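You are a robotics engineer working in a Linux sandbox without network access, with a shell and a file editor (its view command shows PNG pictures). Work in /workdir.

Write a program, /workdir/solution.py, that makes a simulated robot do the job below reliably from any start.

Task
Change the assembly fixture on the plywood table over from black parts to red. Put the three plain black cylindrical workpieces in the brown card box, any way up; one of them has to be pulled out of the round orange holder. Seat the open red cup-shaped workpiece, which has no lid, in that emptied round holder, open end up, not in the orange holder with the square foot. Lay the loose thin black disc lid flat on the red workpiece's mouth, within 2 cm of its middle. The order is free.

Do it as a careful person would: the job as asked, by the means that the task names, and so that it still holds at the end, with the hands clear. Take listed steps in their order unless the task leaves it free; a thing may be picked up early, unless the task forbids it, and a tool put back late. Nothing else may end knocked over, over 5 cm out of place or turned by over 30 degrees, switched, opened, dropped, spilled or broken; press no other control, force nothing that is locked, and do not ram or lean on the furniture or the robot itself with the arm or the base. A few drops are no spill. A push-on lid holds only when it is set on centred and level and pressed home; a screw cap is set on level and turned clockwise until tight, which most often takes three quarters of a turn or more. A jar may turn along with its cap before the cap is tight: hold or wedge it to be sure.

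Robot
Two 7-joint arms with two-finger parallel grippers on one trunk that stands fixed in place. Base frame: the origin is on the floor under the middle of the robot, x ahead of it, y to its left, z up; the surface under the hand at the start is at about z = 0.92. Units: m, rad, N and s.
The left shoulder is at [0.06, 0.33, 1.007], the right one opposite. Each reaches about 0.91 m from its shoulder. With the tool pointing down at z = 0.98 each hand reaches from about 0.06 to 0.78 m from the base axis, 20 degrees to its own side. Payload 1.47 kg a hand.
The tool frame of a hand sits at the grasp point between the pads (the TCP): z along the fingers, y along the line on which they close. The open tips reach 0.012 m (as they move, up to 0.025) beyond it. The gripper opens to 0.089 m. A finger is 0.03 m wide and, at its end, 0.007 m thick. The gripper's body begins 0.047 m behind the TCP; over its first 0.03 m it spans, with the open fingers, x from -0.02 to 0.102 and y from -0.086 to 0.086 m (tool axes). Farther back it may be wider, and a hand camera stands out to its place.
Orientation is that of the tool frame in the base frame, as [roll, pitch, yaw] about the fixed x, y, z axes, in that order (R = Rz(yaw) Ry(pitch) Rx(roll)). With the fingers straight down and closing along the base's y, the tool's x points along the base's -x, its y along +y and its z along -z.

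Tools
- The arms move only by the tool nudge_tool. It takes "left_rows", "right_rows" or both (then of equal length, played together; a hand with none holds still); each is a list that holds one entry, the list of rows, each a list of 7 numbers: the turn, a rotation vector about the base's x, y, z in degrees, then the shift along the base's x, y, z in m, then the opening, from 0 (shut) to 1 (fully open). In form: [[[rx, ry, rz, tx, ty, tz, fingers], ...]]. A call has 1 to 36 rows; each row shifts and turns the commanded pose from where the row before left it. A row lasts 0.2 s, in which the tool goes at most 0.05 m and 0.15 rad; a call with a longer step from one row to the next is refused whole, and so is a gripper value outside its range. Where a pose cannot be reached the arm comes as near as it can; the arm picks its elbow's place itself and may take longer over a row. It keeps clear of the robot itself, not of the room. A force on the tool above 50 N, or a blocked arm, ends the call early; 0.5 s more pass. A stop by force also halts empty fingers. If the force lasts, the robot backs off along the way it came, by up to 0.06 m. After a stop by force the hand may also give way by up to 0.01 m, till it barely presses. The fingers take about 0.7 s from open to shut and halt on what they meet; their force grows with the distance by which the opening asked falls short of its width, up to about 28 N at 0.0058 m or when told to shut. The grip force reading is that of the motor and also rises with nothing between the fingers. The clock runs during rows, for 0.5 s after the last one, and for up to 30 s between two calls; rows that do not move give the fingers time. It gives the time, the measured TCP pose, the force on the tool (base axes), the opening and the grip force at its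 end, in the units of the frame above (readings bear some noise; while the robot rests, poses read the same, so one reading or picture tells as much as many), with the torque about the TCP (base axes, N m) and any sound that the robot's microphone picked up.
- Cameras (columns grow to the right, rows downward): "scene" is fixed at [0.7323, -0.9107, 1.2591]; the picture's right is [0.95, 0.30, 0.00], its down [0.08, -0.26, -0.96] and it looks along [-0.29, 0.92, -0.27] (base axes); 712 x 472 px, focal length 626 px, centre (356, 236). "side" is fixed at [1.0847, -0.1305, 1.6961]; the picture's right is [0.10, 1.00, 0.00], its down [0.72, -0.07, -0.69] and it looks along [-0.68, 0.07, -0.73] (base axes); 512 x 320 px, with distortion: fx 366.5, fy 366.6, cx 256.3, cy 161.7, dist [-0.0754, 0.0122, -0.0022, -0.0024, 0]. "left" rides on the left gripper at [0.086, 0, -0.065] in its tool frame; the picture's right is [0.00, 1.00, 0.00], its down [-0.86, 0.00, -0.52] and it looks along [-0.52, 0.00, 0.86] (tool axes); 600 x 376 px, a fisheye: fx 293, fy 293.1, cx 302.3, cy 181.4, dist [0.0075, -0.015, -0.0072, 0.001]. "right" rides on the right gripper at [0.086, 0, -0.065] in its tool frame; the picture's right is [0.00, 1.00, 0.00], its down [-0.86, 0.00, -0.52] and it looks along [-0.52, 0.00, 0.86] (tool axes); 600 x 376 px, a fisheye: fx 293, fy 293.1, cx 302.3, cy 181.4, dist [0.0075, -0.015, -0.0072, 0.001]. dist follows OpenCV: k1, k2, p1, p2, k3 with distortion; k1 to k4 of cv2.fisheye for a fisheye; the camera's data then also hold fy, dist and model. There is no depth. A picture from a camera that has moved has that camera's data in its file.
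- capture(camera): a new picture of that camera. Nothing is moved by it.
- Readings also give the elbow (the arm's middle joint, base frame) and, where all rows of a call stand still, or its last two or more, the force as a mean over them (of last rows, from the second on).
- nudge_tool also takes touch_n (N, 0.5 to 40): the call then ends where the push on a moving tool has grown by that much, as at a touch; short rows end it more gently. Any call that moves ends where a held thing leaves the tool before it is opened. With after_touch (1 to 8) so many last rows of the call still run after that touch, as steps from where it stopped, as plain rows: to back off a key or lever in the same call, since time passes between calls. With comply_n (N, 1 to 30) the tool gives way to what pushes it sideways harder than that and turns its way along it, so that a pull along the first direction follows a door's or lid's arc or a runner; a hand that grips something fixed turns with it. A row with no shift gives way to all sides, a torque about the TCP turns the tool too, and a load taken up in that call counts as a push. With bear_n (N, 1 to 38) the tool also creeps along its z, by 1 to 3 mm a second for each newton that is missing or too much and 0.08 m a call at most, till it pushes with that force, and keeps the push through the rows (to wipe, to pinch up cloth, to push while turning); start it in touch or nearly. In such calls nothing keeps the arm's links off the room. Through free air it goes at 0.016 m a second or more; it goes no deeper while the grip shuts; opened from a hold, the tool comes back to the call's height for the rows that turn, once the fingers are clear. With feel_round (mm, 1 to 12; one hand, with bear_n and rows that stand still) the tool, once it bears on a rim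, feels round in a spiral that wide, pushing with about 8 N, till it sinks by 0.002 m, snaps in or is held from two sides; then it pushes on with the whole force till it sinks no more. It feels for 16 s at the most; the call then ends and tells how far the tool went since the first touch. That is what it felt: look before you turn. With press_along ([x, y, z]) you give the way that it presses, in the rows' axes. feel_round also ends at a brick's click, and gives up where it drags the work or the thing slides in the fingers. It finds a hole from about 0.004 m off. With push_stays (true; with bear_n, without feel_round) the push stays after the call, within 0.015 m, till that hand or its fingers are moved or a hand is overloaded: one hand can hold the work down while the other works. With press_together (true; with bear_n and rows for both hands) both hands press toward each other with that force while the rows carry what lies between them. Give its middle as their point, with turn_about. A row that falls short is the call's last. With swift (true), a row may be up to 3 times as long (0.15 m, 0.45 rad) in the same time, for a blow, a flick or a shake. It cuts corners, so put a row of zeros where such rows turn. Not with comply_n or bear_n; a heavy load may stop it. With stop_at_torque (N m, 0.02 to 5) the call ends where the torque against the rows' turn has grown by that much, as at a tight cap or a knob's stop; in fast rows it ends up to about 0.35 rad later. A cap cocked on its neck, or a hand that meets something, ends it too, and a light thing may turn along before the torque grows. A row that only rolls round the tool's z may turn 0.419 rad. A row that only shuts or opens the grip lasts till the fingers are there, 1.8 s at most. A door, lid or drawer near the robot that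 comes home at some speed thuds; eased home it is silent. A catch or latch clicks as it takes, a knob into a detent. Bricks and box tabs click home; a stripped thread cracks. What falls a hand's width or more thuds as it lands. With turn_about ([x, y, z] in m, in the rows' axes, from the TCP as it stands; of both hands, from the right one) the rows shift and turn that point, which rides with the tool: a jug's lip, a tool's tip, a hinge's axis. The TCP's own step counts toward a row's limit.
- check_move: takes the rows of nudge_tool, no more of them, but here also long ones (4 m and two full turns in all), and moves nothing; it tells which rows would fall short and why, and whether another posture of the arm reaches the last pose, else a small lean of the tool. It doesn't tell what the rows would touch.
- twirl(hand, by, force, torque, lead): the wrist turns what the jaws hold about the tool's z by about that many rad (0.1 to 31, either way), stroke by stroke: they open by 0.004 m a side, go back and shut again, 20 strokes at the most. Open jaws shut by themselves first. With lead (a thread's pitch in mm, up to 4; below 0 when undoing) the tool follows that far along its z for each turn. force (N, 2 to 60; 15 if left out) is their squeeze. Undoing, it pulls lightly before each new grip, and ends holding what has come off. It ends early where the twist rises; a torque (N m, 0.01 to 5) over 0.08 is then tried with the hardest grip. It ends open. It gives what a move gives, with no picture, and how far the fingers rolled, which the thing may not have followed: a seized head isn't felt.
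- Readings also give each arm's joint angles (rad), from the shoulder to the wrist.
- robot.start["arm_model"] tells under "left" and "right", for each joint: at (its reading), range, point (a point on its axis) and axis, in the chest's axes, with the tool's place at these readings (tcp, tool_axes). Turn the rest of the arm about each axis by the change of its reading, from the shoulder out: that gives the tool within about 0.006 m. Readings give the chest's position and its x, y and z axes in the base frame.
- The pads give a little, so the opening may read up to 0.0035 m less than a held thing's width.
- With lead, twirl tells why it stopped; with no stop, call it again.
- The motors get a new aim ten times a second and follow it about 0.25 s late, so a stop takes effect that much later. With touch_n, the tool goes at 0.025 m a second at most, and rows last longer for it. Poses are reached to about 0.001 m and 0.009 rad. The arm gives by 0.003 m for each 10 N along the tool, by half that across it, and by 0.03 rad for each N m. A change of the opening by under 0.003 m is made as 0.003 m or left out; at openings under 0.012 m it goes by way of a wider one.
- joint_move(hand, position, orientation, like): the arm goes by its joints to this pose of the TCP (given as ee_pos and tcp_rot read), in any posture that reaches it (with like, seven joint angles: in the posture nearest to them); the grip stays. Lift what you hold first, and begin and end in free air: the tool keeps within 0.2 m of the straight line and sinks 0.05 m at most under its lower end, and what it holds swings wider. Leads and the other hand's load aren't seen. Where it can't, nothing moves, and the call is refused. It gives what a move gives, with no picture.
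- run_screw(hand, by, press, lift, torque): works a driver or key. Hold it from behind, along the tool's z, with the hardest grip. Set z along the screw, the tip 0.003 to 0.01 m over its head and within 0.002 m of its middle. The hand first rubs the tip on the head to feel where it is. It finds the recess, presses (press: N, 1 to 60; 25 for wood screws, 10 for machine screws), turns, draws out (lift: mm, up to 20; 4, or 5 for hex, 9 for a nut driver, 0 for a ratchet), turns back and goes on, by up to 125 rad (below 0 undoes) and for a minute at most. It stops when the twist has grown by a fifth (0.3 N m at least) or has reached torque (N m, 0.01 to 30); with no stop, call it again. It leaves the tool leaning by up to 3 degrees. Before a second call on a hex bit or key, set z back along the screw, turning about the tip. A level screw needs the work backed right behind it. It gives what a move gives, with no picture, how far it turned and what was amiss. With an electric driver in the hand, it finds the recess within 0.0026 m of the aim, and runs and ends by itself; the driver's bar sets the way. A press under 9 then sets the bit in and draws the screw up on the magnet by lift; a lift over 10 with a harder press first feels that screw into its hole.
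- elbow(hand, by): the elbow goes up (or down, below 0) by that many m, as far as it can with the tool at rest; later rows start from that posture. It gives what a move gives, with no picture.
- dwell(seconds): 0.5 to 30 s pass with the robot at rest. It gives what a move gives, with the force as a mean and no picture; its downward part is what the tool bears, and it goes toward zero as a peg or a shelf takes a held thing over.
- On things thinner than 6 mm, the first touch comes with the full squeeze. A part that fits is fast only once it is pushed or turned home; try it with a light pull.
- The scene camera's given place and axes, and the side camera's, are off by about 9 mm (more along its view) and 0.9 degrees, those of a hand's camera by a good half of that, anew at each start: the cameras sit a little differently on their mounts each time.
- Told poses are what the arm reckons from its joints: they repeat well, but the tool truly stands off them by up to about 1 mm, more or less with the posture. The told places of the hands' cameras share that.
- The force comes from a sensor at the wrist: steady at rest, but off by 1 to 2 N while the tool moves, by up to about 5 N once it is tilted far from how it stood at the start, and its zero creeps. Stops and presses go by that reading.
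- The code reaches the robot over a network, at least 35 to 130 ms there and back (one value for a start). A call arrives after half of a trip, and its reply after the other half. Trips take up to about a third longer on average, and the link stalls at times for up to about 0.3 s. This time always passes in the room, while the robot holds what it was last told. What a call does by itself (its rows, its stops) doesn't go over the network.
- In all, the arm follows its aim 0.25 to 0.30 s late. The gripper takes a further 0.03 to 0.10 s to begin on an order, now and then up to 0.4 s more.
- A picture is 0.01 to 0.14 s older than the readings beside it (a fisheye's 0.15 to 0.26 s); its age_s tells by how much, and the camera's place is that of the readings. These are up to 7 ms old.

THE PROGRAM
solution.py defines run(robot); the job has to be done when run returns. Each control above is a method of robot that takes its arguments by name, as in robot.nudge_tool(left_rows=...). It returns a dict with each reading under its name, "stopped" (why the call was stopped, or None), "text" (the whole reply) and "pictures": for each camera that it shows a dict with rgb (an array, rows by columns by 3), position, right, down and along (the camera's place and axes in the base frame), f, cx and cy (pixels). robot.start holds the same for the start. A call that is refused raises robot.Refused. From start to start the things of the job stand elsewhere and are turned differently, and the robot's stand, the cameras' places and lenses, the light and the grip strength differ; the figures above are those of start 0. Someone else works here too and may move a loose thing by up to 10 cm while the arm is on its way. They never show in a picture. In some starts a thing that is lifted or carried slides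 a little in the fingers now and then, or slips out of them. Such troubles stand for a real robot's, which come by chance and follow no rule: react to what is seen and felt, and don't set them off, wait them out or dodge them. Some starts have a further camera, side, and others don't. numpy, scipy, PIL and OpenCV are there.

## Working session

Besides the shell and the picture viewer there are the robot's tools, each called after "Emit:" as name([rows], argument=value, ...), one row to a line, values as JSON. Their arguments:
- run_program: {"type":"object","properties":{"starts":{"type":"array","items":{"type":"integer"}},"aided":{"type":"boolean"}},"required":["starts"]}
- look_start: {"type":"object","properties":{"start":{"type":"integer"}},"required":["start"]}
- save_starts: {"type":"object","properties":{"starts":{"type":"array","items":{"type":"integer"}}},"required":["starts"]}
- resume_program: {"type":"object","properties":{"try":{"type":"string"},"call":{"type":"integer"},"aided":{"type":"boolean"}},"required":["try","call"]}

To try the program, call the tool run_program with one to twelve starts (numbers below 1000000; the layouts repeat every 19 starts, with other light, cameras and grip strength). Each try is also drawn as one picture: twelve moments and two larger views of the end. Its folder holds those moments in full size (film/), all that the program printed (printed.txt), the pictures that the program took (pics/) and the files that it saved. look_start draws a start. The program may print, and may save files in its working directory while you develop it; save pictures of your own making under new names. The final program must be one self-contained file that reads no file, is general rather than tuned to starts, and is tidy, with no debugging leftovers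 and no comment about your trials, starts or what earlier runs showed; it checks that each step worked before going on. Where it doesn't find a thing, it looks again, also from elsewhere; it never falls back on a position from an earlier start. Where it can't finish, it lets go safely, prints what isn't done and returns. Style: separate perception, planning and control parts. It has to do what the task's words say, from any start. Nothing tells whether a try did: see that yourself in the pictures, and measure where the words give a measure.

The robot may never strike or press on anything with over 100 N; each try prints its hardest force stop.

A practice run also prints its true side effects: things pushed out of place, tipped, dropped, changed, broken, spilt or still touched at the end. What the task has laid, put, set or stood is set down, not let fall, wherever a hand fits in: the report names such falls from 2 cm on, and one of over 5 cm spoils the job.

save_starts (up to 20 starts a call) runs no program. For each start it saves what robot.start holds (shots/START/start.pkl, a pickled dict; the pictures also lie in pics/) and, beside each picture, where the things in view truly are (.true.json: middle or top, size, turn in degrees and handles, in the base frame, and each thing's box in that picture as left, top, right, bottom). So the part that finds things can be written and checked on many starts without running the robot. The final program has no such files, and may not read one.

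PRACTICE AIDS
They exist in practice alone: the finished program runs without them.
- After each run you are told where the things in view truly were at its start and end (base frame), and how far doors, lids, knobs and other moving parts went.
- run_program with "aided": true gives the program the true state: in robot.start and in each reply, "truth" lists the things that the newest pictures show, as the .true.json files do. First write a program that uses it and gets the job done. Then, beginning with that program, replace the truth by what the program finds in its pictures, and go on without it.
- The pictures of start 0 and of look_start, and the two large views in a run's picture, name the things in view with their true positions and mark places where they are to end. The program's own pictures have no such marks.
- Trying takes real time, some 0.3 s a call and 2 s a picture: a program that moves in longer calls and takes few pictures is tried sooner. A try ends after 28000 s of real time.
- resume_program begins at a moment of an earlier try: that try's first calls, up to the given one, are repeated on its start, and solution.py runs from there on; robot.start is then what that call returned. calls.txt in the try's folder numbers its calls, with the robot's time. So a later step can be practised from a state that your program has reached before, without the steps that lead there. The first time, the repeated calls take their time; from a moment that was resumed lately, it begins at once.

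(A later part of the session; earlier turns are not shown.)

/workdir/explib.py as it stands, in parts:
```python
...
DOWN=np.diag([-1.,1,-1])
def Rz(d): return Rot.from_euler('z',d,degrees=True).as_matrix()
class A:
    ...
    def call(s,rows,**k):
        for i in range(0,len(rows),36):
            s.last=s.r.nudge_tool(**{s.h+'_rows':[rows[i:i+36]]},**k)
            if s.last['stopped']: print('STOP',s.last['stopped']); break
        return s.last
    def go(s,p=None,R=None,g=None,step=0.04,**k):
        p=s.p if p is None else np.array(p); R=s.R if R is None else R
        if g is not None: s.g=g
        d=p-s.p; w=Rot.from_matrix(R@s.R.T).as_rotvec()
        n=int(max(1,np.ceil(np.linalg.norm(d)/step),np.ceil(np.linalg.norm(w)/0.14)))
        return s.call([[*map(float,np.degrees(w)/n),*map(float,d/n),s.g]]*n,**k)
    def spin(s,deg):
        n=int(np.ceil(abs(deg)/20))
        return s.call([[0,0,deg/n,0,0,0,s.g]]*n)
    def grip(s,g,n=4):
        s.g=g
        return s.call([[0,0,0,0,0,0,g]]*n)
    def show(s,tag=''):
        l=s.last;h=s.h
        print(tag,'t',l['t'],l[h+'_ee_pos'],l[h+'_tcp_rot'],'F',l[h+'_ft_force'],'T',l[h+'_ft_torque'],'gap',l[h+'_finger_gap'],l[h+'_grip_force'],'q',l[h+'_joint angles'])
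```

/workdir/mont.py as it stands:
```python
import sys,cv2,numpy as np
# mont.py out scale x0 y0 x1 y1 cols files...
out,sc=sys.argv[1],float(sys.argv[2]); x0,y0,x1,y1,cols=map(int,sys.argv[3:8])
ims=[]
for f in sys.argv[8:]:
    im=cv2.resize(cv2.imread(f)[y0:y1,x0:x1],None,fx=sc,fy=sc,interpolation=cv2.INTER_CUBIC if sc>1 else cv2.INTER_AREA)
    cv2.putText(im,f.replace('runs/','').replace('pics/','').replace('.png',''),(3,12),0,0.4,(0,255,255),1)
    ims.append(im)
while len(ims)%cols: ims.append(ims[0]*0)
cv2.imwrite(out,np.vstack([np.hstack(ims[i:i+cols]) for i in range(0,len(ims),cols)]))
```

```bash
cd /workdir && R=$(ls -d runs/* | tail -1); cut -c1-190 $R/printed.txt | sed 's/ q \[.*//' | head -50; ls $R/pics | grep png | tr '\n' ' '
```

```text
STOP stopped in row 14 (right hand): the force on the tool changed by as much as was asked; the commanded pose now lies on the row's line, as far along as the tool got
touch 1.00 t 13.6 [0.6202, -0.5798, 0.9322] [3.138, 0.0, 1.867] F [-0.1, 0.1, 0.6] T [-0.02, -0.01, -0.01] gap 0.0889 0.1
STOP stopped in row 11 (right hand): the force on the tool changed by as much as was asked; the commanded pose now lies on the row's line, as far along as the tool got
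touch 0.80 t 19.1 [0.6201, -0.5804, 0.9382] [-3.141, 0.0, 1.868] F [-0.5, 0.4, 0.4] T [-0.05, -0.07, 0.01] gap 0.0707 0.1
STOP stopped in row 10 (right hand): the force on the tool changed by as much as was asked; the commanded pose now lies on the row's line, as far along as the tool got
touch 0.65 t 24.3 [0.6199, -0.58, 0.9414] [-3.141, 0.0, 1.868] F [-0.1, 0.0, 0.6] T [0.02, -0.06, 0.01] gap 0.0581 0.0
STOP stopped in row 8 (right hand): the force on the tool changed by as much as was asked; the commanded pose now lies on the row's line, as far along as the tool got
touch 0.55 t 28.8 [0.6201, -0.58, 0.9427] [-3.141, 0.0, 1.868] F [-0.2, 0.1, 0.2] T [0.01, -0.03, 0.0] gap 0.0486 0.0
STOP stopped in row 8 (right hand): the force on the tool changed by as much as was asked; the commanded pose now lies on the row's line, as far along as the tool got
touch 0.45 t 33.7 [0.6199, -0.5799, 0.944] [-3.141, 0.0, 1.866] F [0.0, 0.2, 0.6] T [-0.01, -0.04, 0.0] gap 0.0388 0.1
STOP stopped in row 7 (right hand): the force on the tool changed by as much as was asked; the commanded pose now lies on the row's line, as far along as the tool got
touch 0.20 t 38.5 [0.6198, -0.5802, 0.945] [-3.14, -0.002, 1.866] F [-0.5, 0.2, 0.5] T [-0.01, -0.08, 0.0] gap 0.0175 0.0
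STOP stopped in row 8 (right hand): the force on the tool changed by as much as was asked; the commanded pose now lies on the row's line, as far along as the tool got
touch 0.00 t 43.3 [0.6201, -0.5798, 0.9443] [-3.14, -0.002, 1.866] F [0.0, 0.2, 0.7] T [-0.03, 0.03, -0.01] gap 0.0 22.2
 t 53.6 [0.696, -0.2167, 1.0182] [-3.142, -0.002, -1.606] F [-0.1, 0.0, 0.3] T [-0.01, 0.0, 0.01] gap 0.0623 0.1
down t 56.3 [0.6946, -0.2175, 0.9641] [-3.14, -0.002, -1.606] F [0.1, 0.2, 0.2] T [-0.02, 0.01, 0.01] gap 0.0623 0.0
grip t 58.2 [0.6945, -0.2174, 0.964] [-3.142, -0.002, -1.606] F [0.0, 0.1, 0.3] T [-0.01, 0.0, 0.01] gap 0.0395 27.3
(0, 0.001, 0) t 59.7 [0.6945, -0.2174, 0.964] [-3.142, -0.002, -1.606] F [0.2, 0.1, 0.4] T [-0.02, 0.02, 0.01] gap 0.0395 27.7
(0, 0.001, 0) t 61.1 [0.6949, -0.2162, 0.964] [-3.142, -0.002, -1.606] F [0.3, -0.2, 0.2] T [0.02, 0.04, 0.01] gap 0.0395 27.6
(0, -0.001, 0) t 62.4 [0.6951, -0.217, 0.9638] [-3.142, -0.002, -1.606] F [0.1, 0.1, 0.3] T [-0.03, 0.03, 0.01] gap 0.0395 28.0
(0, -0.001, 0) t 63.8 [0.6949, -0.2182, 0.9639] [-3.142, -0.002, -1.606] F [0.1, 0.2, 0.1] T [-0.03, 0.02, 0.0] gap 0.0395 28.2
(0, -0.001, 0) t 65.2 [0.6949, -0.2182, 0.9639] [-3.142, -0.002, -1.606] F [0.1, 0.2, 0.2] T [-0.04, 0.02, 0.0] gap 0.0395 27.9
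(0, -0.001, 0) t 66.5 [0.6945, -0.2196, 0.9641] [-3.14, -0.002, -1.606] F [0.1, 0.0, 0.1] T [0.0, 0.02, 0.01] gap 0.0395 27.3
(0, 0.001, 0) t 67.9 [0.6944, -0.2183, 0.964] [-3.14, -0.002, -1.606] F [0.2, 0.0, 0.1] T [-0.01, 0.02, 0.0] gap 0.0395 27.1
(0, 0.001, 0) t 69.3 [0.6949, -0.2173, 0.9639] [-3.142, -0.002, -1.606] F [-0.3, 0.0, 0.5] T [-0.01, -0.05, 0.0] gap 0.0395 28.4
(0.001, 0, 0) t 70.6 [0.696, -0.2182, 0.9637] [-3.142, -0.002, -1.606] F [-0.3, 0.0, 0.7] T [-0.01, -0.05, 0.01] gap 0.0395 27.7
(0.001, 0, 0) t 72.0 [0.6969, -0.2178, 0.9639] [-3.142, -0.002, -1.606] F [-0.3, 0.1, 0.5] T [-0.01, -0.05, 0.01] gap 0.0395 27.6
(-0.001, 0, 0) t 73.3 [0.6961, -0.218, 0.9638] [-3.142, -0.002, -1.606] F [-0.1, -0.2, 0.1] T [0.02, -0.02, 0.01] gap 0.0395 27.7
(-0.001, 0, 0) t 74.7 [0.6947, -0.2173, 0.9638] [-3.142, -0.002, -1.606] F [-0.3, -0.1, 0.1] T [0.0, -0.05, 0.02] gap 0.0395 27.9
(-0.001, 0, 0) t 76.1 [0.6938, -0.2176, 0.9641] [-3.14, -0.002, -1.606] F [-0.2, 0.3, 0.2] T [-0.05, -0.03, 0.0] gap 0.0395 27.8
(-0.001, 0, 0) t 77.5 [0.6929, -0.2178, 0.9639] [-3.142, -0.002, -1.606] F [-0.1, 0.5, 0.4] T [-0.06, -0.01, 0.0] gap 0.0395 27.7
(0.001, 0, 0) t 78.8 [0.6937, -0.2178, 0.9638] [-3.14, -0.002, -1.606] F [0.0, 0.1, 0.3] T [-0.03, 0.0, 0.0] gap 0.0395 27.6
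(0.001, 0, 0) t 80.2 [0.6948, -0.2176, 0.9638] [-3.142, -0.002, -1.606] F [-0.4, 0.5, 0.4] T [-0.09, -0.05, 0.01] gap 0.0395 27.7
up t 81.5 [0.6948, -0.2181, 0.9685] [-3.14, -0.002, -1.606] F [-0.2, 0.1, -0.1] T [-0.01, -0.03, 0.01] gap 0.0395 27.6
up t 82.9 [0.6946, -0.2179, 0.9733] [-3.14, -0.002, -1.606] F [0.1, 0.2, -0.1] T [-0.03, 0.01, 0.01] gap 0.0395 28.2
up t 84.3 [0.6945, -0.2179, 0.9786] [-3.14, -0.002, -1.606] F [0.0, 0.3, -0.2] T [-0.05, 0.01, 0.0] gap 0.0395 27.7
up t 85.6 [0.6945, -0.2178, 0.9833] [-3.14, -0.002, -1.606] F [-0.1, 0.3, -0.1] T [-0.04, -0.01, 0.01] gap 0.0395 27.4
up t 87.0 [0.6947, -0.218, 0.9884] [-3.142, -0.002, -1.606] F [-0.4, 0.4, 0.1] T [-0.08, -0.07, 0.0] gap 0.0395 27.6
up t 88.4 [0.6946, -0.2181, 0.9936] [-3.142, -0.002, -1.606] F [-0.3, 0.2, 0.2] T [-0.05, -0.06, 0.0] gap 0.0395 27.8
up t 89.7 [0.6947, -0.2181, 0.9985] [-3.14, -0.002, -1.606] F [-0.4, 0.5, 0.0] T [-0.09, -0.07, 0.0] gap 0.0395 28.0
up t 91.1 [0.6944, -0.2179, 1.0034] [-3.142, -0.002, -1.606] F [-0.3, 0.3, 0.1] T [-0.06, -0.05, 0.01] gap 0.0395 27.7
up t 92.4 [0.6945, -0.218, 1.0086] [-3.14, -0.002, -1.606] F [-0.3, 0.3, -0.2] T [-0.05, -0.04, 0.0] gap 0.0395 28.2
up t 93.8 [0.6944, -0.2183, 1.0133] [-3.142, -0.002, -1.606] F [-0.4, 0.4, 0.2] T [-0.07, -0.07, 0.0] gap 0.0395 28.1
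[{'name': 'workpiece', 'centre': [0.423, 0.146, 0.933], 'size': [0.04, 0.04, 0.025], 'yaw': 0.0, 'tilt': 180, 'foot_top_z': [0.92, 0.945]}, {'name': 'card box', 'top': [0.595, -0.362, 0.922]
000_left.png 000_right.png 000_scene.png 000_side.png 008_scene.png 009_right.png 014_scene.png 015_right.png 020_scene.png 021_right.png 025_scene.png 026_right.png 030_scene.png 031_right.png 035_scene.png 036_right.png 040_scene.png 041_right.png 050_right.png 052_right.png 053_scene.png 086_right.png 087_scene.png 
```

```bash
cd /workdir && P=runs/003_start0/pics; python3 mont.py my/m.png 1.3 150 130 560 472 3 $P/008_scene.png $P/025_scene.png $P/030_scene.png; python3 mont.py my/m2.png 1.33 100 100 500 376 3 $P/050_right.png $P/052_right.png $P/086_right.png; python3 -c "
import cv2,numpy as np
a=cv2.imread('my/m.png');b=cv2.imread('my/m2.png');w=min(a.shape[1],b.shape[1]);cv2.imwrite('my/m.png',np.vstack([a[:,:w],b[:,:w]]))"
```

```text
(no output)
```

View /workdir/my/m.png

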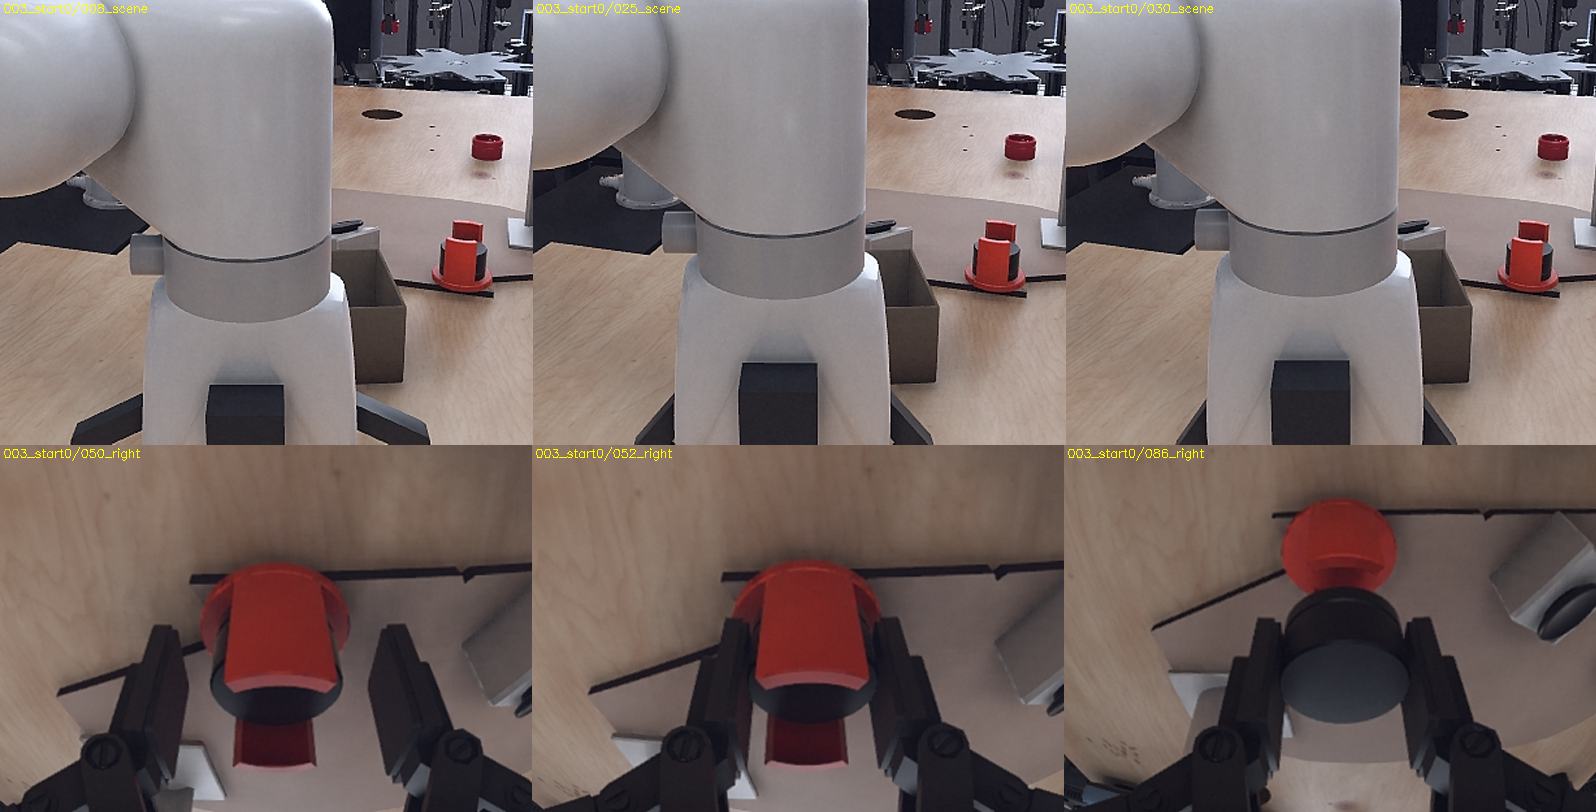

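```bash
cd /workdir && cat explib.py > solution.py; cat >> solution.py <<'E'
def run(robot):
    a=A(robot,'right'); b=A(robot,'left')
    def cap(x):
        x.call([[0,0,0,0,0,0,x.g]]); robot.capture(camera=x.h); x.show()
    def rpy(R): return [float(v) for v in Rot.from_matrix(R).as_euler('xyz')]
    b.last=robot.joint_move(hand='left',position=[0.55,0.3,1.15],orientation=rpy(DOWN),like=[0,0.2,0,1.4,0,1.2,-2.8]); b.show()
    a.last=robot.joint_move(hand='right',position=[0.55,-0.3,1.1],orientation=rpy(Rz(-73)@DOWN),like=[0,0.2,0,1.4,0,1.2,-1.8]); a.show()
    for g in [1,0.55,0.45]:
        a.grip(g); robot.capture(camera='scene')
    a.spin(-90); robot.capture(camera='scene'); a.spin(90)
    a.grip(1)
    yaw=-73
    def at(p,y):
        nonlocal yaw
        if y!=yaw: a.spin(y-yaw)
        yaw=y
        a.go(p,Rz(y)@DOWN); cap(a)
    at([0.58,-0.36,1.06],-73)
    at([0.58,-0.36,1.06],-160)
    at([0.582,-0.196,1.05],-130)
    for y in (-40,-130,-220,-310): at([0.582,-0.196,1.01],y)
    for y in (-272,-182,-92,-20): at([0.695,-0.218,1.05],y)
    at([0.695,-0.218,1.0],-20);at([0.695,-0.218,1.04],-20)
    at([0.695,-0.218,1.04],-92);at([0.695,-0.218,1.0],-92);at([0.695,-0.218,1.04],-92)
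    at([0.695,-0.218,1.04],-272);at([0.695,-0.218,1.0],-272)
    a.grip(0.7);a.go([0.695,-0.218,0.963]); a.grip(0); a.go([0.695,-0.218,1.03],step=0.01)
    a.go([0.595,-0.362,1.03]); a.go([0.595,-0.362,0.953],touch_n=3); a.grip(0.55); a.go([0.595,-0.362,1.05]); a.grip(1);cap(a)
    for y in (-272,-182,-92,-20): at([0.695,-0.218,1.05],y)
    at([0.695,-0.218,1.0],-20);at([0.695,-0.218,1.04],-20)
    at([0.695,-0.218,1.04],-92);at([0.695,-0.218,1.0],-92);at([0.695,-0.218,1.04],-92)
    at([0.695,-0.218,1.04],-272);at([0.695,-0.218,1.0],-272);at([0.695,-0.218,1.04],-272)
    at([0.55,-0.1,1.06],-180)
    b.go([0.55,0.42,1.15])
    for y in (-20,-110,-200,-290): at([0.449,0.11,1.0],y)
    at([0.449,0.11,1.08],-180); at([0.55,-0.25,1.1],-180)
    b.go([0.66,0.182,1.04]);cap(b);b.go([0.696,0.182,1.0]);cap(b)
    for i in range(3):
        b.go([0.696,0.182,1.02]);b.spin(90); b.go([0.696,0.182,1.02]); cap(b)
E
```

```text
(no output)
```

Emit:
run_program(starts=[0])

```text
start 0: the program ran to its end; ended at 166 s after 179 calls; force stops 0; side effects: lid ramp doesn't lie flat; picture: runs/004_start0/film.png
truly, at the start (base frame, m): workpiece middle [0.423, 0.146, 0.933], turned 0.0 degrees; card box top [0.595, -0.362, 0.922], turned 21.0 degrees; workpiece middle [0.449, 0.11, 0.933], turned 50.0 degrees; workpiece middle [0.695, -0.218, 0.944], turned 0.0 degrees; workpiece middle [0.696, 0.182, 0.932], turned -99.0 degrees; round holder top [0.695, -0.218, 0.932], turned 0.0 degrees; workpiece lid middle [0.582, -0.196, 0.953], turned 140.0 degrees; steep ramp block middle [0.472, -0.119, 0.944], turned -52.0 degrees; shallow ramp block middle [0.581, -0.2, 0.942], turned 140.0 degrees; fixture board middle [0.619, -0.126, 0.923], turned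 0.0 degrees; card box middle [0.595, -0.362, 0.95], turned 21.0 degrees
truly, at the end (base frame, m): workpiece middle [0.423, 0.146, 0.933], turned 0.0 degrees; card box top [0.595, -0.362, 0.922], turned 21.0 degrees; workpiece middle [0.449, 0.11, 0.933], turned 50.0 degrees; workpiece middle [0.596, -0.363, 0.936], turned 0.0 degrees; workpiece middle [0.696, 0.182, 0.932], turned -99.0 degrees; round holder top [0.695, -0.218, 0.932], turned 0.0 degrees; workpiece lid middle [0.582, -0.196, 0.953], turned 140.0 degrees; teach pendant lower button middle [0.799, 0.169, 0.967], slid to -0.0 (shut 0.0, open 0.003); teach pendant stop button middle [0.805, 0.221, 0.981], slid to 0.0 (shut 0.0, open 0.008); teach pendant power button middle [0.811, 0.273, 0.967], slid to -0.0 (shut 0.0, open 0.003); shallow ramp block middle [0.581, -0.2, 0.942], turned 140.0 degrees; teach pendant raise button middle [0.815, 0.313, 0.967], slid to -0.0 (shut 0.0, open 0.003); card box middle [0.595, -0.362, 0.95], turned 21.0 degrees; teach pendant middle [0.903, 0.228, 0.944], turned -7.0 degrees; round holder middle [0.695, -0.218, 0.949], turned 4.0 degrees; steep ramp block middle [0.472, -0.119, 0.944], turned -52.0 degrees
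truly, parts that move: teach pendant stop button slides from 0 (shut) to 8 (open) mm: 0 at the start, 0 to 0 on the way, 0 at the end; teach pendant power button slides from 0 (shut) to 3 (open) mm: -0 at the start, -0 to -0 on the way, -0 at the end; teach pendant raise button slides from 0 (shut) to 3 (open) mm: -0 at the start, -0 to -0 on the way, -0 at the end; teach pendant lower button slides from 0 (shut) to 3 (open) mm: -0 at the start, -0 to -0 on the way, -0 at the end
94, 0.824, -0.127, 1.616, -1.314]
 t 114.3 [0.6953, -0.2178, 1.0396] [-3.14, 0.002, -1.605] F [-0.1, 0.2, 0.1] T [-0.02, -0.03, 0.02] gap 0.0885 0.1 q [0.304, 0.714, -0.272, 0.831, 0.178, 1.613, 1.709]
 t 117.4 [0.695, -0.2175, 1.0001] [3.141, -0.005, -1.605] F [-0.3, 0.2, 0.0] T [-0.03, -0.06, 0.01] gap 0.0885 0.0 q [0.335, 0.67, -0.278, 1.023, 0.166, 1.47, 1.703]
 t 119.2 [0.6946, -0.218, 1.04] [3.136, 0.002, -1.604] F [-0.2, 0.6, 0.0] T [-0.09, -0.03, 0.01] gap 0.0885 0.1 q [0.298, 0.721, -0.269, 0.815, 0.18, 1.627, 1.709]
 t 123.5 [0.5504, -0.0991, 1.0607] [3.142, 0.0, -0.005] F [-0.5, 0.3, -0.3] T [-0.05, -0.08, 0.01] gap 0.0885 0.3 q [0.396, 0.223, 0.051, 1.496, -0.01, 1.424, 0.454]
 t 130.3 [0.449, 0.11, 0.9996] [-3.14, -0.005, 2.789] F [-0.3, 0.5, 0.2] T [-0.07, -0.06, 0.0] gap 0.0885 0.1 q [0.555, 0.417, 0.375, 1.428, -0.15, 1.33, -1.852]
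 t 133.6 [0.4493, 0.1099, 0.9995] [3.14, 0.0, 1.225] F [0.0, 0.3, 0.3] T [-0.06, -0.01, 0.0] gap 0.0885 0.0 q [0.71, 0.396, 0.175, 1.433, -0.072, 1.318, -0.335]
 t 136.7 [0.449, 0.1103, 0.9999] [-3.14, 0.003, -0.346] F [-0.3, 0.1, 0.3] T [-0.01, -0.06, 0.01] gap 0.0885 0.0 q [0.86, 0.393, -0.017, 1.433, 0.01, 1.318, 1.187]
 t 139.9 [0.4487, 0.1101, 1.0006] [3.138, 0.0, -1.918] F [-0.4, 0.5, 0.1] T [-0.08, -0.08, 0.01] gap 0.0885 0.0 q [1.012, 0.4, -0.213, 1.429, 0.087, 1.323, 2.71]
 t 143.6 [0.4485, 0.1099, 1.0795] [3.141, 0.002, -0.003] F [-0.4, 0.4, 0.0] T [-0.07, -0.06, 0.0] gap 0.0885 0.0 q [0.838, 0.421, 0.012, 1.162, -0.003, 1.559, 0.853]
 t 146.9 [0.5508, -0.2498, 1.1009] [-3.141, 0.0, -0.004] F [0.2, 0.1, 0.2] T [-0.02, 0.01, 0.0] gap 0.0885 0.1 q [0.391, 0.077, -0.243, 1.567, 0.019, 1.499, 0.15]
 t 150.7 [0.6602, 0.182, 1.0407] [3.14, -0.002, -3.138] F [0.1, 0.3, -0.1] T [-0.03, 0.01, 0.0] gap 0.0889 0.0 q [-0.318, 0.75, 1.049, 1.056, -0.634, 1.637, -2.599]
 t 152.6 [0.6967, 0.1818, 0.9992] [3.14, -0.002, -3.14] F [0.2, 0.0, 0.0] T [0.0, 0.04, 0.0] gap 0.0889 0.0 q [-0.202, 0.887, 0.97, 0.897, -0.695, 1.625, -2.639]
 t 158.3 [0.696, 0.1817, 1.0209] [-3.14, -0.005, -1.566] F [-0.2, 0.1, 0.0] T [0.0, -0.03, 0.0] gap 0.0889 0.1 q [-0.112, 0.827, 0.775, 0.831, -0.538, 1.635, -1.131]
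 t 162.4 [0.6958, 0.1818, 1.0198] [-3.14, -0.004, -0.002] F [-0.1, 0.1, -0.3] T [0.0, -0.02, 0.0] gap 0.0889 0.0 q [-0.035, 0.777, 0.571, 0.848, -0.393, 1.597, 0.382]
 t 166.3 [0.6963, 0.1821, 1.0199] [-3.138, -0.003, 1.573] F [0.1, 0.0, 0.0] T [0.01, 0.01, 0.0] gap 0.0889 0.1 q [0.093, 0.752, 0.291, 0.827, -0.199, 1.587, 1.878]
```

```bash
cd /workdir && R=$(ls -d runs/* | tail -1); cut -c1-220 $R/printed.txt | sed 's/ F \[.* q / q /' | head -60; ls $R/pics | grep png | tr '\n' ' '
```

```text
 t 2.6 [0.5499, 0.2992, 1.1497] [3.142, -0.003, -3.14] q [-0.311, 0.101, 0.408, 1.401, -0.04, 1.651, -3.047]
 t 4.7 [0.5507, -0.2998, 1.1001] [-3.14, -0.003, 1.867] q [0.183, 0.056, -0.127, 1.595, 0.009, 1.494, -1.812]
 t 16.3 [0.5805, -0.3602, 1.0597] [3.14, 0.0, 1.869] q [0.084, 0.147, -0.155, 1.599, 0.023, 1.396, -1.943]
 t 19.4 [0.5802, -0.3601, 1.0596] [-3.141, 0.002, 0.349] q [0.15, 0.15, -0.229, 1.597, 0.033, 1.4, -0.433]
 t 22.8 [0.582, -0.1955, 1.05] [-3.135, -0.003, 0.873] q [0.293, 0.211, -0.051, 1.541, 0.017, 1.391, -0.632]
 t 26.2 [0.5816, -0.1959, 1.0102] [3.14, 0.002, 2.447] q [0.169, 0.209, 0.093, 1.658, -0.021, 1.272, -2.182]
 t 29.3 [0.5818, -0.1961, 1.0101] [3.141, 0.0, 0.874] q [0.34, 0.211, -0.101, 1.655, 0.023, 1.276, -0.639]
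 t 32.5 [0.5817, -0.1958, 1.01] [-3.14, -0.003, -0.695] q [0.443, 0.211, -0.213, 1.662, 0.044, 1.269, 0.915]
 t 35.6 [0.5818, -0.1959, 1.0099] [-3.138, -0.001, -2.267] q [0.546, 0.222, -0.332, 1.655, 0.072, 1.278, 2.47]
 t 38.9 [0.6953, -0.2178, 1.0503] [3.142, 0.0, -1.609] q [0.309, 0.747, -0.314, 0.749, 0.213, 1.669, 1.705]
 t 42.0 [0.6945, -0.2183, 1.0503] [3.14, -0.001, -0.037] q [0.209, 0.723, -0.077, 0.768, 0.049, 1.651, 0.192]
 t 45.3 [0.695, -0.2186, 1.0505] [-3.141, -0.002, 1.531] q [0.103, 0.731, 0.161, 0.757, -0.105, 1.656, -1.318]
 t 48.3 [0.6951, -0.2175, 1.0502] [-3.136, 0.004, 2.787] q [0.03, 0.745, 0.342, 0.756, -0.237, 1.667, -2.525]
 t 50.2 [0.6949, -0.2182, 1.0003] [3.14, 0.0, 2.796] q [-0.028, 0.675, 0.356, 1.026, -0.22, 1.473, -2.52]
 t 53.3 [0.6953, -0.2183, 1.0394] [3.14, 0.0, 2.796] q [0.007, 0.721, 0.351, 0.831, -0.227, 1.618, -2.531]
 t 56.3 [0.6952, -0.2191, 1.0398] [3.14, 0.0, 1.536] q [0.094, 0.703, 0.164, 0.838, -0.105, 1.606, -1.321]
 t 58.0 [0.6952, -0.218, 1.0004] [-3.14, 0.0, 1.536] q [0.08, 0.661, 0.168, 1.021, -0.103, 1.468, -1.314]
 t 59.6 [0.6949, -0.2174, 1.0399] [-3.14, 0.0, 1.536] q [0.098, 0.71, 0.166, 0.826, -0.108, 1.614, -1.318]
 t 63.7 [0.6948, -0.2178, 1.0399] [3.14, 0.0, -1.6] q [0.312, 0.721, -0.293, 0.822, 0.194, 1.621, 1.698]
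 t 66.8 [0.6953, -0.218, 1.0006] [-3.136, 0.003, -1.609] q [0.347, 0.661, -0.3, 1.038, 0.187, 1.459, 1.696]
STOP stopped in row 2 (right hand): the force on the tool changed by as much as was asked; the commanded pose now lies on the row's line, as far along as the tool got
 t 85.4 [0.5941, -0.3616, 1.0502] [-3.14, 0.002, -1.609] q [0.271, 0.206, -0.375, 1.566, 0.079, 1.384, 1.497]
 t 87.8 [0.695, -0.2184, 1.0496] [-3.14, 0.002, -1.609] q [0.295, 0.733, -0.274, 0.768, 0.183, 1.655, 1.714]
 t 91.1 [0.6951, -0.218, 1.05] [-3.14, 0.0, -0.037] q [0.19, 0.728, -0.037, 0.759, 0.026, 1.655, 0.202]
 t 94.3 [0.6953, -0.2179, 1.0498] [-3.135, 0.002, 1.529] q [0.094, 0.75, 0.192, 0.726, -0.131, 1.679, -1.307]
 t 97.2 [0.695, -0.2186, 1.0504] [3.14, -0.003, 2.789] q [0.016, 0.757, 0.374, 0.738, -0.251, 1.681, -2.524]
 t 99.2 [0.6949, -0.2176, 0.9998] [3.138, 0.0, 2.796] q [-0.045, 0.679, 0.387, 1.028, -0.239, 1.473, -2.51]
 t 100.9 [0.6947, -0.2175, 1.04] [-3.136, 0.003, 2.787] q [0.0, 0.724, 0.377, 0.829, -0.253, 1.623, -2.513]
 t 103.9 [0.6948, -0.2178, 1.0398] [3.138, -0.002, 1.541] q [0.08, 0.7, 0.194, 0.846, -0.124, 1.6, -1.316]
 t 107.0 [0.6953, -0.2187, 1.0006] [-3.14, 0.002, 1.533] q [0.063, 0.665, 0.194, 1.019, -0.12, 1.471, -1.302]
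 t 110.2 [0.6947, -0.2176, 1.0402] [-3.14, 0.002, 1.541] q [0.084, 0.712, 0.194, 0.824, -0.127, 1.616, -1.314]
 t 114.3 [0.6953, -0.2178, 1.0396] [-3.14, 0.002, -1.605] q [0.304, 0.714, -0.272, 0.831, 0.178, 1.613, 1.709]
 t 117.4 [0.695, -0.2175, 1.0001] [3.141, -0.005, -1.605] q [0.335, 0.67, -0.278, 1.023, 0.166, 1.47, 1.703]
 t 119.2 [0.6946, -0.218, 1.04] [3.136, 0.002, -1.604] q [0.298, 0.721, -0.269, 0.815, 0.18, 1.627, 1.709]
 t 123.5 [0.5504, -0.0991, 1.0607] [3.142, 0.0, -0.005] q [0.396, 0.223, 0.051, 1.496, -0.01, 1.424, 0.454]
 t 130.3 [0.449, 0.11, 0.9996] [-3.14, -0.005, 2.789] q [0.555, 0.417, 0.375, 1.428, -0.15, 1.33, -1.852]
 t 133.6 [0.4493, 0.1099, 0.9995] [3.14, 0.0, 1.225] q [0.71, 0.396, 0.175, 1.433, -0.072, 1.318, -0.335]
 t 136.7 [0.449, 0.1103, 0.9999] [-3.14, 0.003, -0.346] q [0.86, 0.393, -0.017, 1.433, 0.01, 1.318, 1.187]
 t 139.9 [0.4487, 0.1101, 1.0006] [3.138, 0.0, -1.918] q [1.012, 0.4, -0.213, 1.429, 0.087, 1.323, 2.71]
 t 143.6 [0.4485, 0.1099, 1.0795] [3.141, 0.002, -0.003] q [0.838, 0.421, 0.012, 1.162, -0.003, 1.559, 0.853]
 t 146.9 [0.5508, -0.2498, 1.1009] [-3.141, 0.0, -0.004] q [0.391, 0.077, -0.243, 1.567, 0.019, 1.499, 0.15]
 t 150.7 [0.6602, 0.182, 1.0407] [3.14, -0.002, -3.138] q [-0.318, 0.75, 1.049, 1.056, -0.634, 1.637, -2.599]
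 t 152.6 [0.6967, 0.1818, 0.9992] [3.14, -0.002, -3.14] q [-0.202, 0.887, 0.97, 0.897, -0.695, 1.625, -2.639]
 t 158.3 [0.696, 0.1817, 1.0209] [-3.14, -0.005, -1.566] q [-0.112, 0.827, 0.775, 0.831, -0.538, 1.635, -1.131]
 t 162.4 [0.6958, 0.1818, 1.0198] [-3.14, -0.004, -0.002] q [-0.035, 0.777, 0.571, 0.848, -0.393, 1.597, 0.382]
 t 166.3 [0.6963, 0.1821, 1.0199] [-3.138, -0.003, 1.573] q [0.093, 0.752, 0.291, 0.827, -0.199, 1.587, 1.878]
000_left.png 000_right.png 000_scene.png 000_side.png 005_scene.png 007_scene.png 009_scene.png 011_scene.png 017_right.png 021_right.png 026_right.png 030_right.png 035_right.png 039_right.png 044_right.png 048_right.png 053_right.png 057_right.png 062_right.png 065_right.png 069_right.png 073_right.png 077_right.png 080_right.png 085_right.png 088_right.png 103_right.png 106_right.png 111_right.png 115_right.png 120_right.png 123_right.png 126_right.png 131_right.png 134_right.png 138_right.png 142_right.png 146_right.png 149_right.png 154_right.png 160_right.png 164_right.png 169_right.png 173_right.png 178_right.png 181_right.png 185_left.png 188_left.png 193_left.png 199_left.png 204_left.png 
```

```bash
cd /workdir && P=runs/004_start0/pics; python3 mont.py my/m.png 2.0 260 110 470 330 4 $P/005_scene.png $P/007_scene.png $P/009_scene.png $P/011_scene.png; python3 mont.py my/m2.png 2.8 225 100 375 260 4 $P/123_right.png $P/134_right.png $P/146_right.png $P/115_right.png  $P/030_right.png $P/035_right.png $P/039_right.png $P/044_right.png; python3 -c "
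import cv2,numpy as np
a=cv2.imread('my/m.png');b=cv2.imread('my/m2.png');w=min(a.shape[1],b.shape[1]);cv2.imwrite('my/m.png',np.vstack([a[:,:w],b[:,:w]]))"
```

```text
(no output)
```

View /workdir/my/m.png

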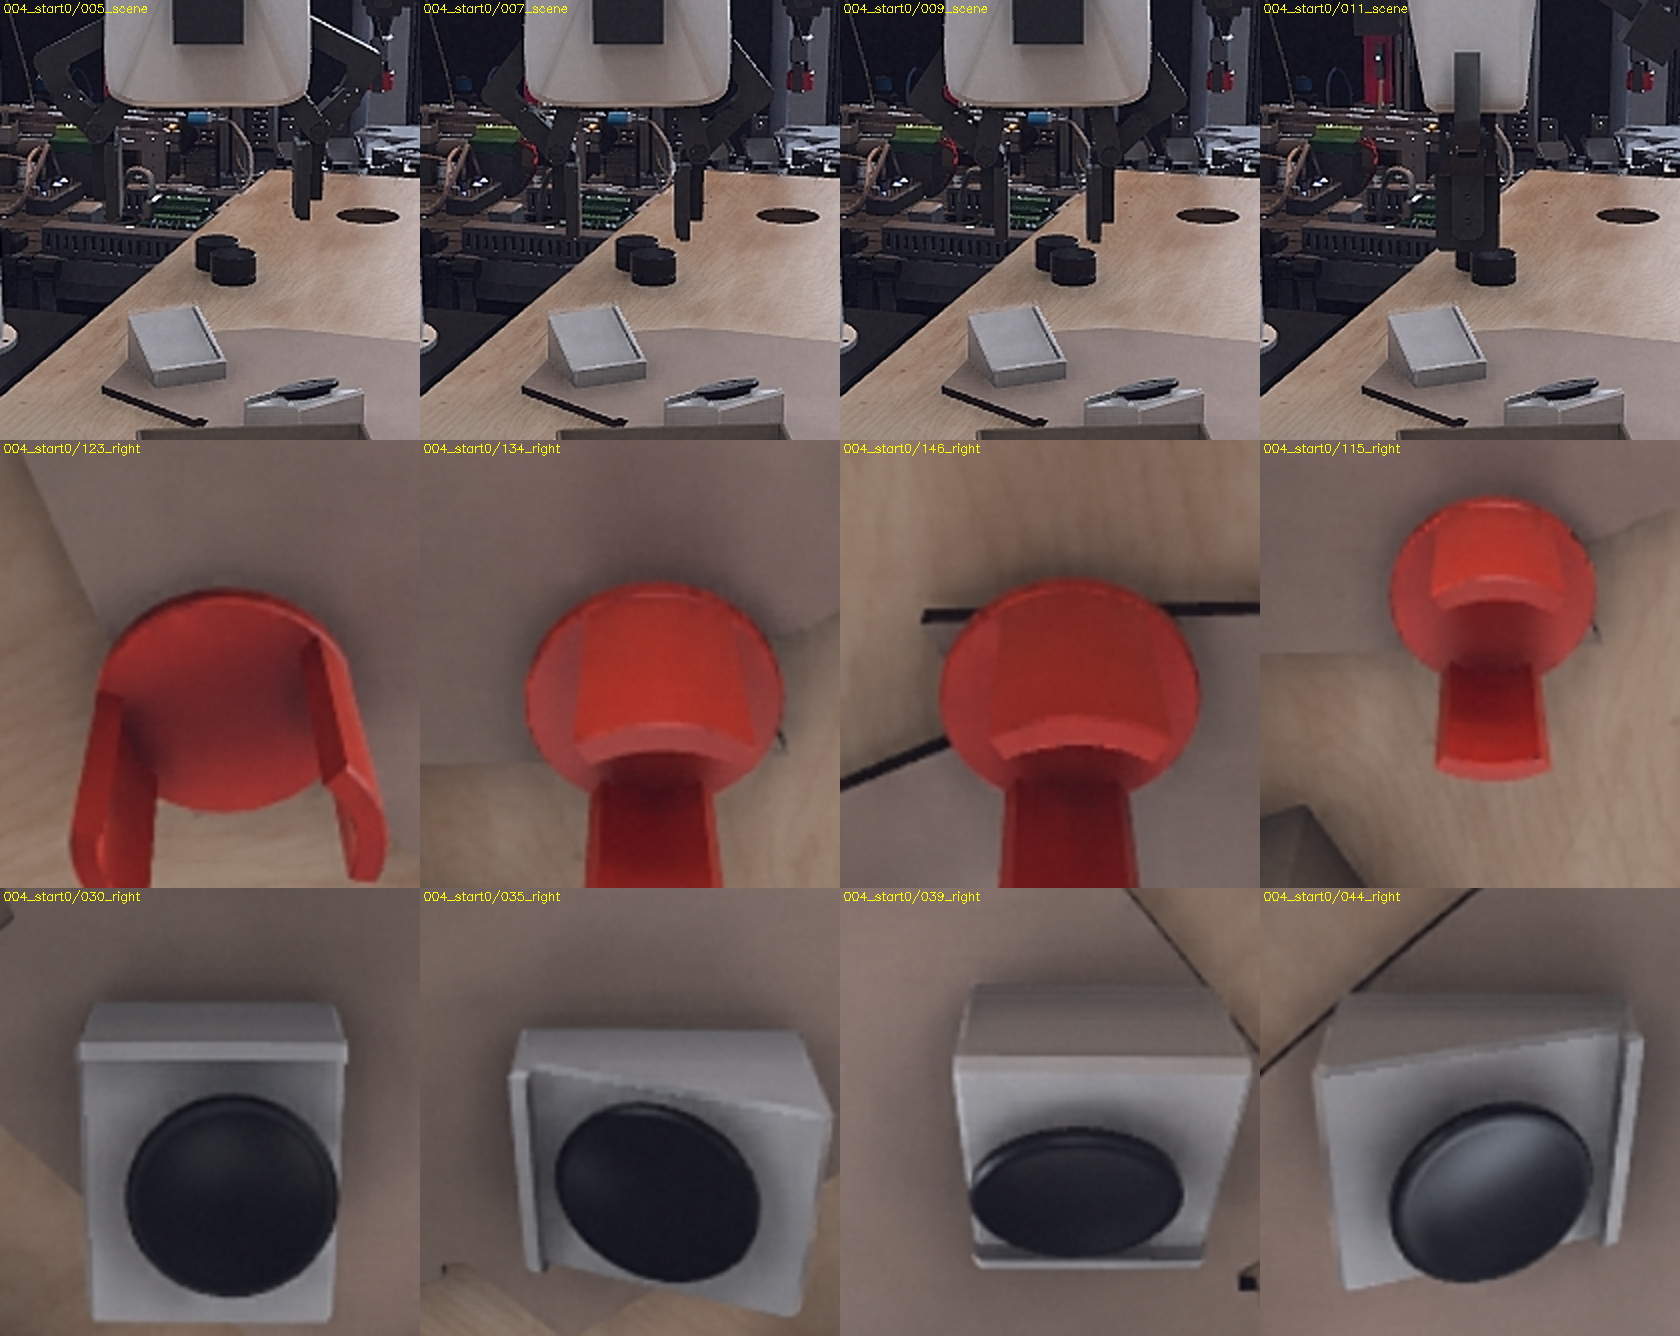

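```bash
cd /workdir && cat > vis0.py <<'E'
import numpy as np, cv2, json, glob
from scipy.spatial.transform import Rotation as Rot
from scipy.optimize import least_squares
def load(path):
    d=json.load(open(path.replace('.png','.json'))); d['rgb']=cv2.imread(path)[:,:,::-1].copy(); return d
class View:
    def __init__(s,pic,mount):
        s.rgb=pic['rgb'].astype(np.float32); s.mount=mount
        s.p0=np.array(pic['position']); s.R0=Rot.from_matrix(np.array([pic['right'],pic['down'],pic['along']]).T).as_matrix()
        s.f=np.array([pic['f'],pic.get('fy',pic['f'])]); s.c=np.array([pic['cx'],pic['cy']])-OFF; s.k=np.array(pic['dist'])
    def pose(s,m=None):
        m=s.mount if m is None else m
        return s.R0@Rot.from_rotvec(m[3:6]).as_matrix(), s.p0+s.R0@m[:3]
    def cam(s,P,m=None):
        R,p=s.pose(m); return (P-p)@R
    def project(s,P,m=None):
        q=s.cam(P,m); r=np.hypot(q[...,0],q[...,1])+1e-12; th=np.arctan2(r,q[...,2]); t2=th*th
        d=th*(1+t2*(s.k[0]+t2*(s.k[1]+t2*(s.k[2]+t2*s.k[3]))))
        return q[...,:2]*(d/r)[...,None]*s.f+s.c
    def feature(s,kind):
        if kind=='dark': return -s.rgb.mean(2)
        if kind=='red': return s.rgb[...,0]-s.rgb[...,1]
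        if kind=='g': return -s.rgb[...,1]
OFF=0.0
def lathe(prof,a0=0,a1=360,n=49):
    a=np.radians(np.linspace(a0,a1,n))
    return np.vstack([np.c_[r*np.cos(a),r*np.sin(a),np.full(n,z)] for r,z in prof])
def outline(v,parts,R,t,step=2.0):
    """points as (part, i, j, w)"""
    hulls=[];out=[]
    for X in parts:
        q=v.cam(X@R.T+t); xy=(q[:,:2]/q[:,2:]*v.f).astype(np.float32)
        idx=cv2.convexHull(xy,returnPoints=False)[:,0]; hulls.append((idx,xy[idx]))
    off=0
    for k,(idx,xy) in enumerate(hulls):
        nx=np.roll(xy,-1,0); L=np.linalg.norm(nx-xy,axis=1); cum=np.r_[0,np.cumsum(L)]
        sN=np.arange(step/2,cum[-1],step); e=np.searchsorted(cum,sN)-1; w=(sN-cum[e])/L[e]
        tan=(nx-xy)[e]/L[e,None]; n=np.c_[tan[:,1],-tan[:,0]]; p=xy[e]+(nx-xy)[e]*w[:,None]
        keep=np.ones(len(p),bool)
        for k2,(_,h) in enumerate(hulls):
            if k2!=k: keep&=np.array([cv2.pointPolygonTest(h,tuple(map(float,a)),False)<0 for a in p+1.5*n])
        out.append(np.c_[idx[e]+off,np.roll(idx,-1)[e]+off,w][keep]); off+=len(parts[k])
    o=np.vstack(out); return o[:,0].astype(int),o[:,1].astype(int),o[:,2:]
def measure(v,img,A,B,w,rng):
    P=A+(B-A)*w; u=v.project(P); d=(B-A); d/=np.linalg.norm(d,axis=1)[:,None]
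    tg=v.project(P+d*1e-4)-u; tg/=np.linalg.norm(tg,axis=1)[:,None]; n=np.c_[tg[:,1],-tg[:,0]]
    s=np.arange(-rng-3,rng+3.01,0.25)
    g=(u[:,None]+n[:,None]*s[None,:,None]).astype(np.float32)
    pr=cv2.remap(img,g[...,0],g[...,1],cv2.INTER_CUBIC)
    from scipy.ndimage import gaussian_filter1d
    gr=-gaussian_filter1d(pr,3,axis=1,order=1)*4
    i=gr[:,12:-12].argmax(1)+12; r=np.arange(len(i)); a,b,c=gr[r,i-1],gr[r,i],gr[r,i+1]
    o=s[i]+0.25*np.clip(0.5*(a-c)/np.minimum(a-2*b+c,-1e-6),-1,1)
    ok=(b>4)&(b>=a)&(b>=c)
    return ok,u+n*o[:,None],n,b
def fit(items,x0,rngs=(12,6,3,2),scale=0.3,prior=None):
    """items: (view, kind, fn(x)->(parts,R,t,mount,swell))"""
    x=np.array(x0,float)
    for rng in rngs:
        obs=[]
        for v,kind,fn in items:
            parts,R,t,m,sw=fn(x); v.mount=m
            i,j,w=outline(v,parts,R,t); X=np.vstack(parts)@R.T+t
            ok,u,n,b=measure(v,v.feature(kind),X[i],X[j],w,rng)
            obs.append((i[ok],j[ok],w[ok],u[ok],n[ok]))
        def res(x,split=False):
            o=[]
            for (v,kind,fn),(i,j,w,u,n) in zip(items,obs):
                parts,R,t,m,sw=fn(x); X=np.vstack(parts)@R.T+t
                o.append(((v.project(X[i]+(X[j]-X[i])*w,m)-u)*n).sum(1)+sw)
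            if split: return o
            return np.concatenate(o+([prior(x)] if prior else []))
        r=least_squares(res,x,loss='cauchy',f_scale=max(scale,rng/6),x_scale='jac',max_nfev=25); x=r.x
    return x,res(x,True),obs
E
cat > t1.py <<'E'
from vis0 import *
np.set_printoptions(precision=2,suppress=True,linewidth=200)
P='runs/004_start0/pics/%03d_right.png'
V=lambda n:View(load(P%n),np.zeros(6))
Rz=lambda d:Rot.from_euler('z',d,degrees=True).as_matrix()
M=lambda x:np.r_[x[:3]/1e3,np.radians(x[3:6])]
def holder(d):
    rb,hb,ri,ro,ht,ha=d
    parts=[lathe([(rb,0),(rb,hb)])/1e3]
    for c in (90,270):
        for k in range(4):
            parts.append(lathe([(ri,hb),(ro,hb),(ri,ht),(ro,ht)],c-ha+k*ha/2,c-ha+(k+1)*ha/2,3)/1e3)
    return parts
hv=[106,111,115,120,123,126,131,134,138,142,146,149]
lv=[26,30,35,39,44]
def fh(x): return holder(x[10:16]),Rz(x[9]),np.array([x[6],x[7],x[8]])/1e3,M(x),x[16]
def fl(x): return [lathe([(x[22],-x[23]/2),(x[22],x[23]/2)])/1e3],Rot.from_rotvec([x[20],x[21],0],degrees=True).as_matrix(),x[17:20]/1e3,M(x),0
x0=np.r_[np.zeros(6),695,-218,926,-3, 26,4,20.5,24.5,46,33,0, 582,-196,955,-12,-14.5,20,2.5]
for kind in ['red','g']:
  items=[(V(n),kind,fh) for n in hv]+[(V(n),'dark',fl) for n in lv]
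  sig=np.r_[np.full(3,10),1,1,1,50,50,50,50,np.full(6,.3),.1,50,50,50,50,50,.3,.3]
  x,res,obs=fit(items,x0,rngs=(14,8,4,2,2),prior=lambda x:(x-x0)/sig*0.1)
  print(kind,'mount',x[:6],'holder',x[6:10],x[10:17],'lid',x[17:])
  print(np.array([np.median(abs(r)) for r in res]))
  ims=[]
  for (v,k,fn),r,o in zip(items,res,obs):
    c=o[3].mean(0).astype(int); s=3; im=cv2.resize(v.rgb[c[1]-65:c[1]+65,c[0]-65:c[0]+65,::-1].astype(np.uint8),None,fx=s,fy=s,interpolation=cv2.INTER_CUBIC)
    for u,n,e in zip(o[3],o[4],r):
        p=(u-c+65.5)*s; cv2.line(im,tuple(p.astype(int)),tuple((p+n*e*s*6).astype(int)),(0,255,0),1)
    ims.append(im)
  cv2.imwrite(f'my/f_{kind}.png',np.vstack([np.hstack([ims[i] for i in I]) for I in ([0,1,4,10],[13,14,15,16])]))
E
time python3 t1.py
```

```text
red mount [ 1.1  -2.75 -6.13 -0.46 -1.22  2.71] holder [ 695.17 -219.21  932.17   -6.34] [25.43  3.86 20.76 25.22 43.71 30.19  0.69] lid [ 581.78 -196.59  959.54  -13.14  -13.74   19.66    2.02]
[0.23 0.22 0.18 0.29 0.24 0.35 0.17 0.12 0.2  0.27 0.28 0.23 0.14 0.14 0.17 0.18 0.12]
g mount [ 1.68 -5.07 -4.82 -0.7  -1.39  2.98] holder [ 695.11 -219.36  928.88   -6.55] [26.23  3.92 20.7  25.43 44.53 31.24  0.03] lid [ 581.79 -196.59  956.48  -13.25  -13.75   19.82    2.21]
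[0.27 0.36 0.23 0.34 0.3  0.36 0.21 0.13 0.24 0.21 0.33 0.23 0.14 0.14 0.16 0.18 0.12]
real	0m17.189s
user	0m24.924s
sys	0m0.212s
```

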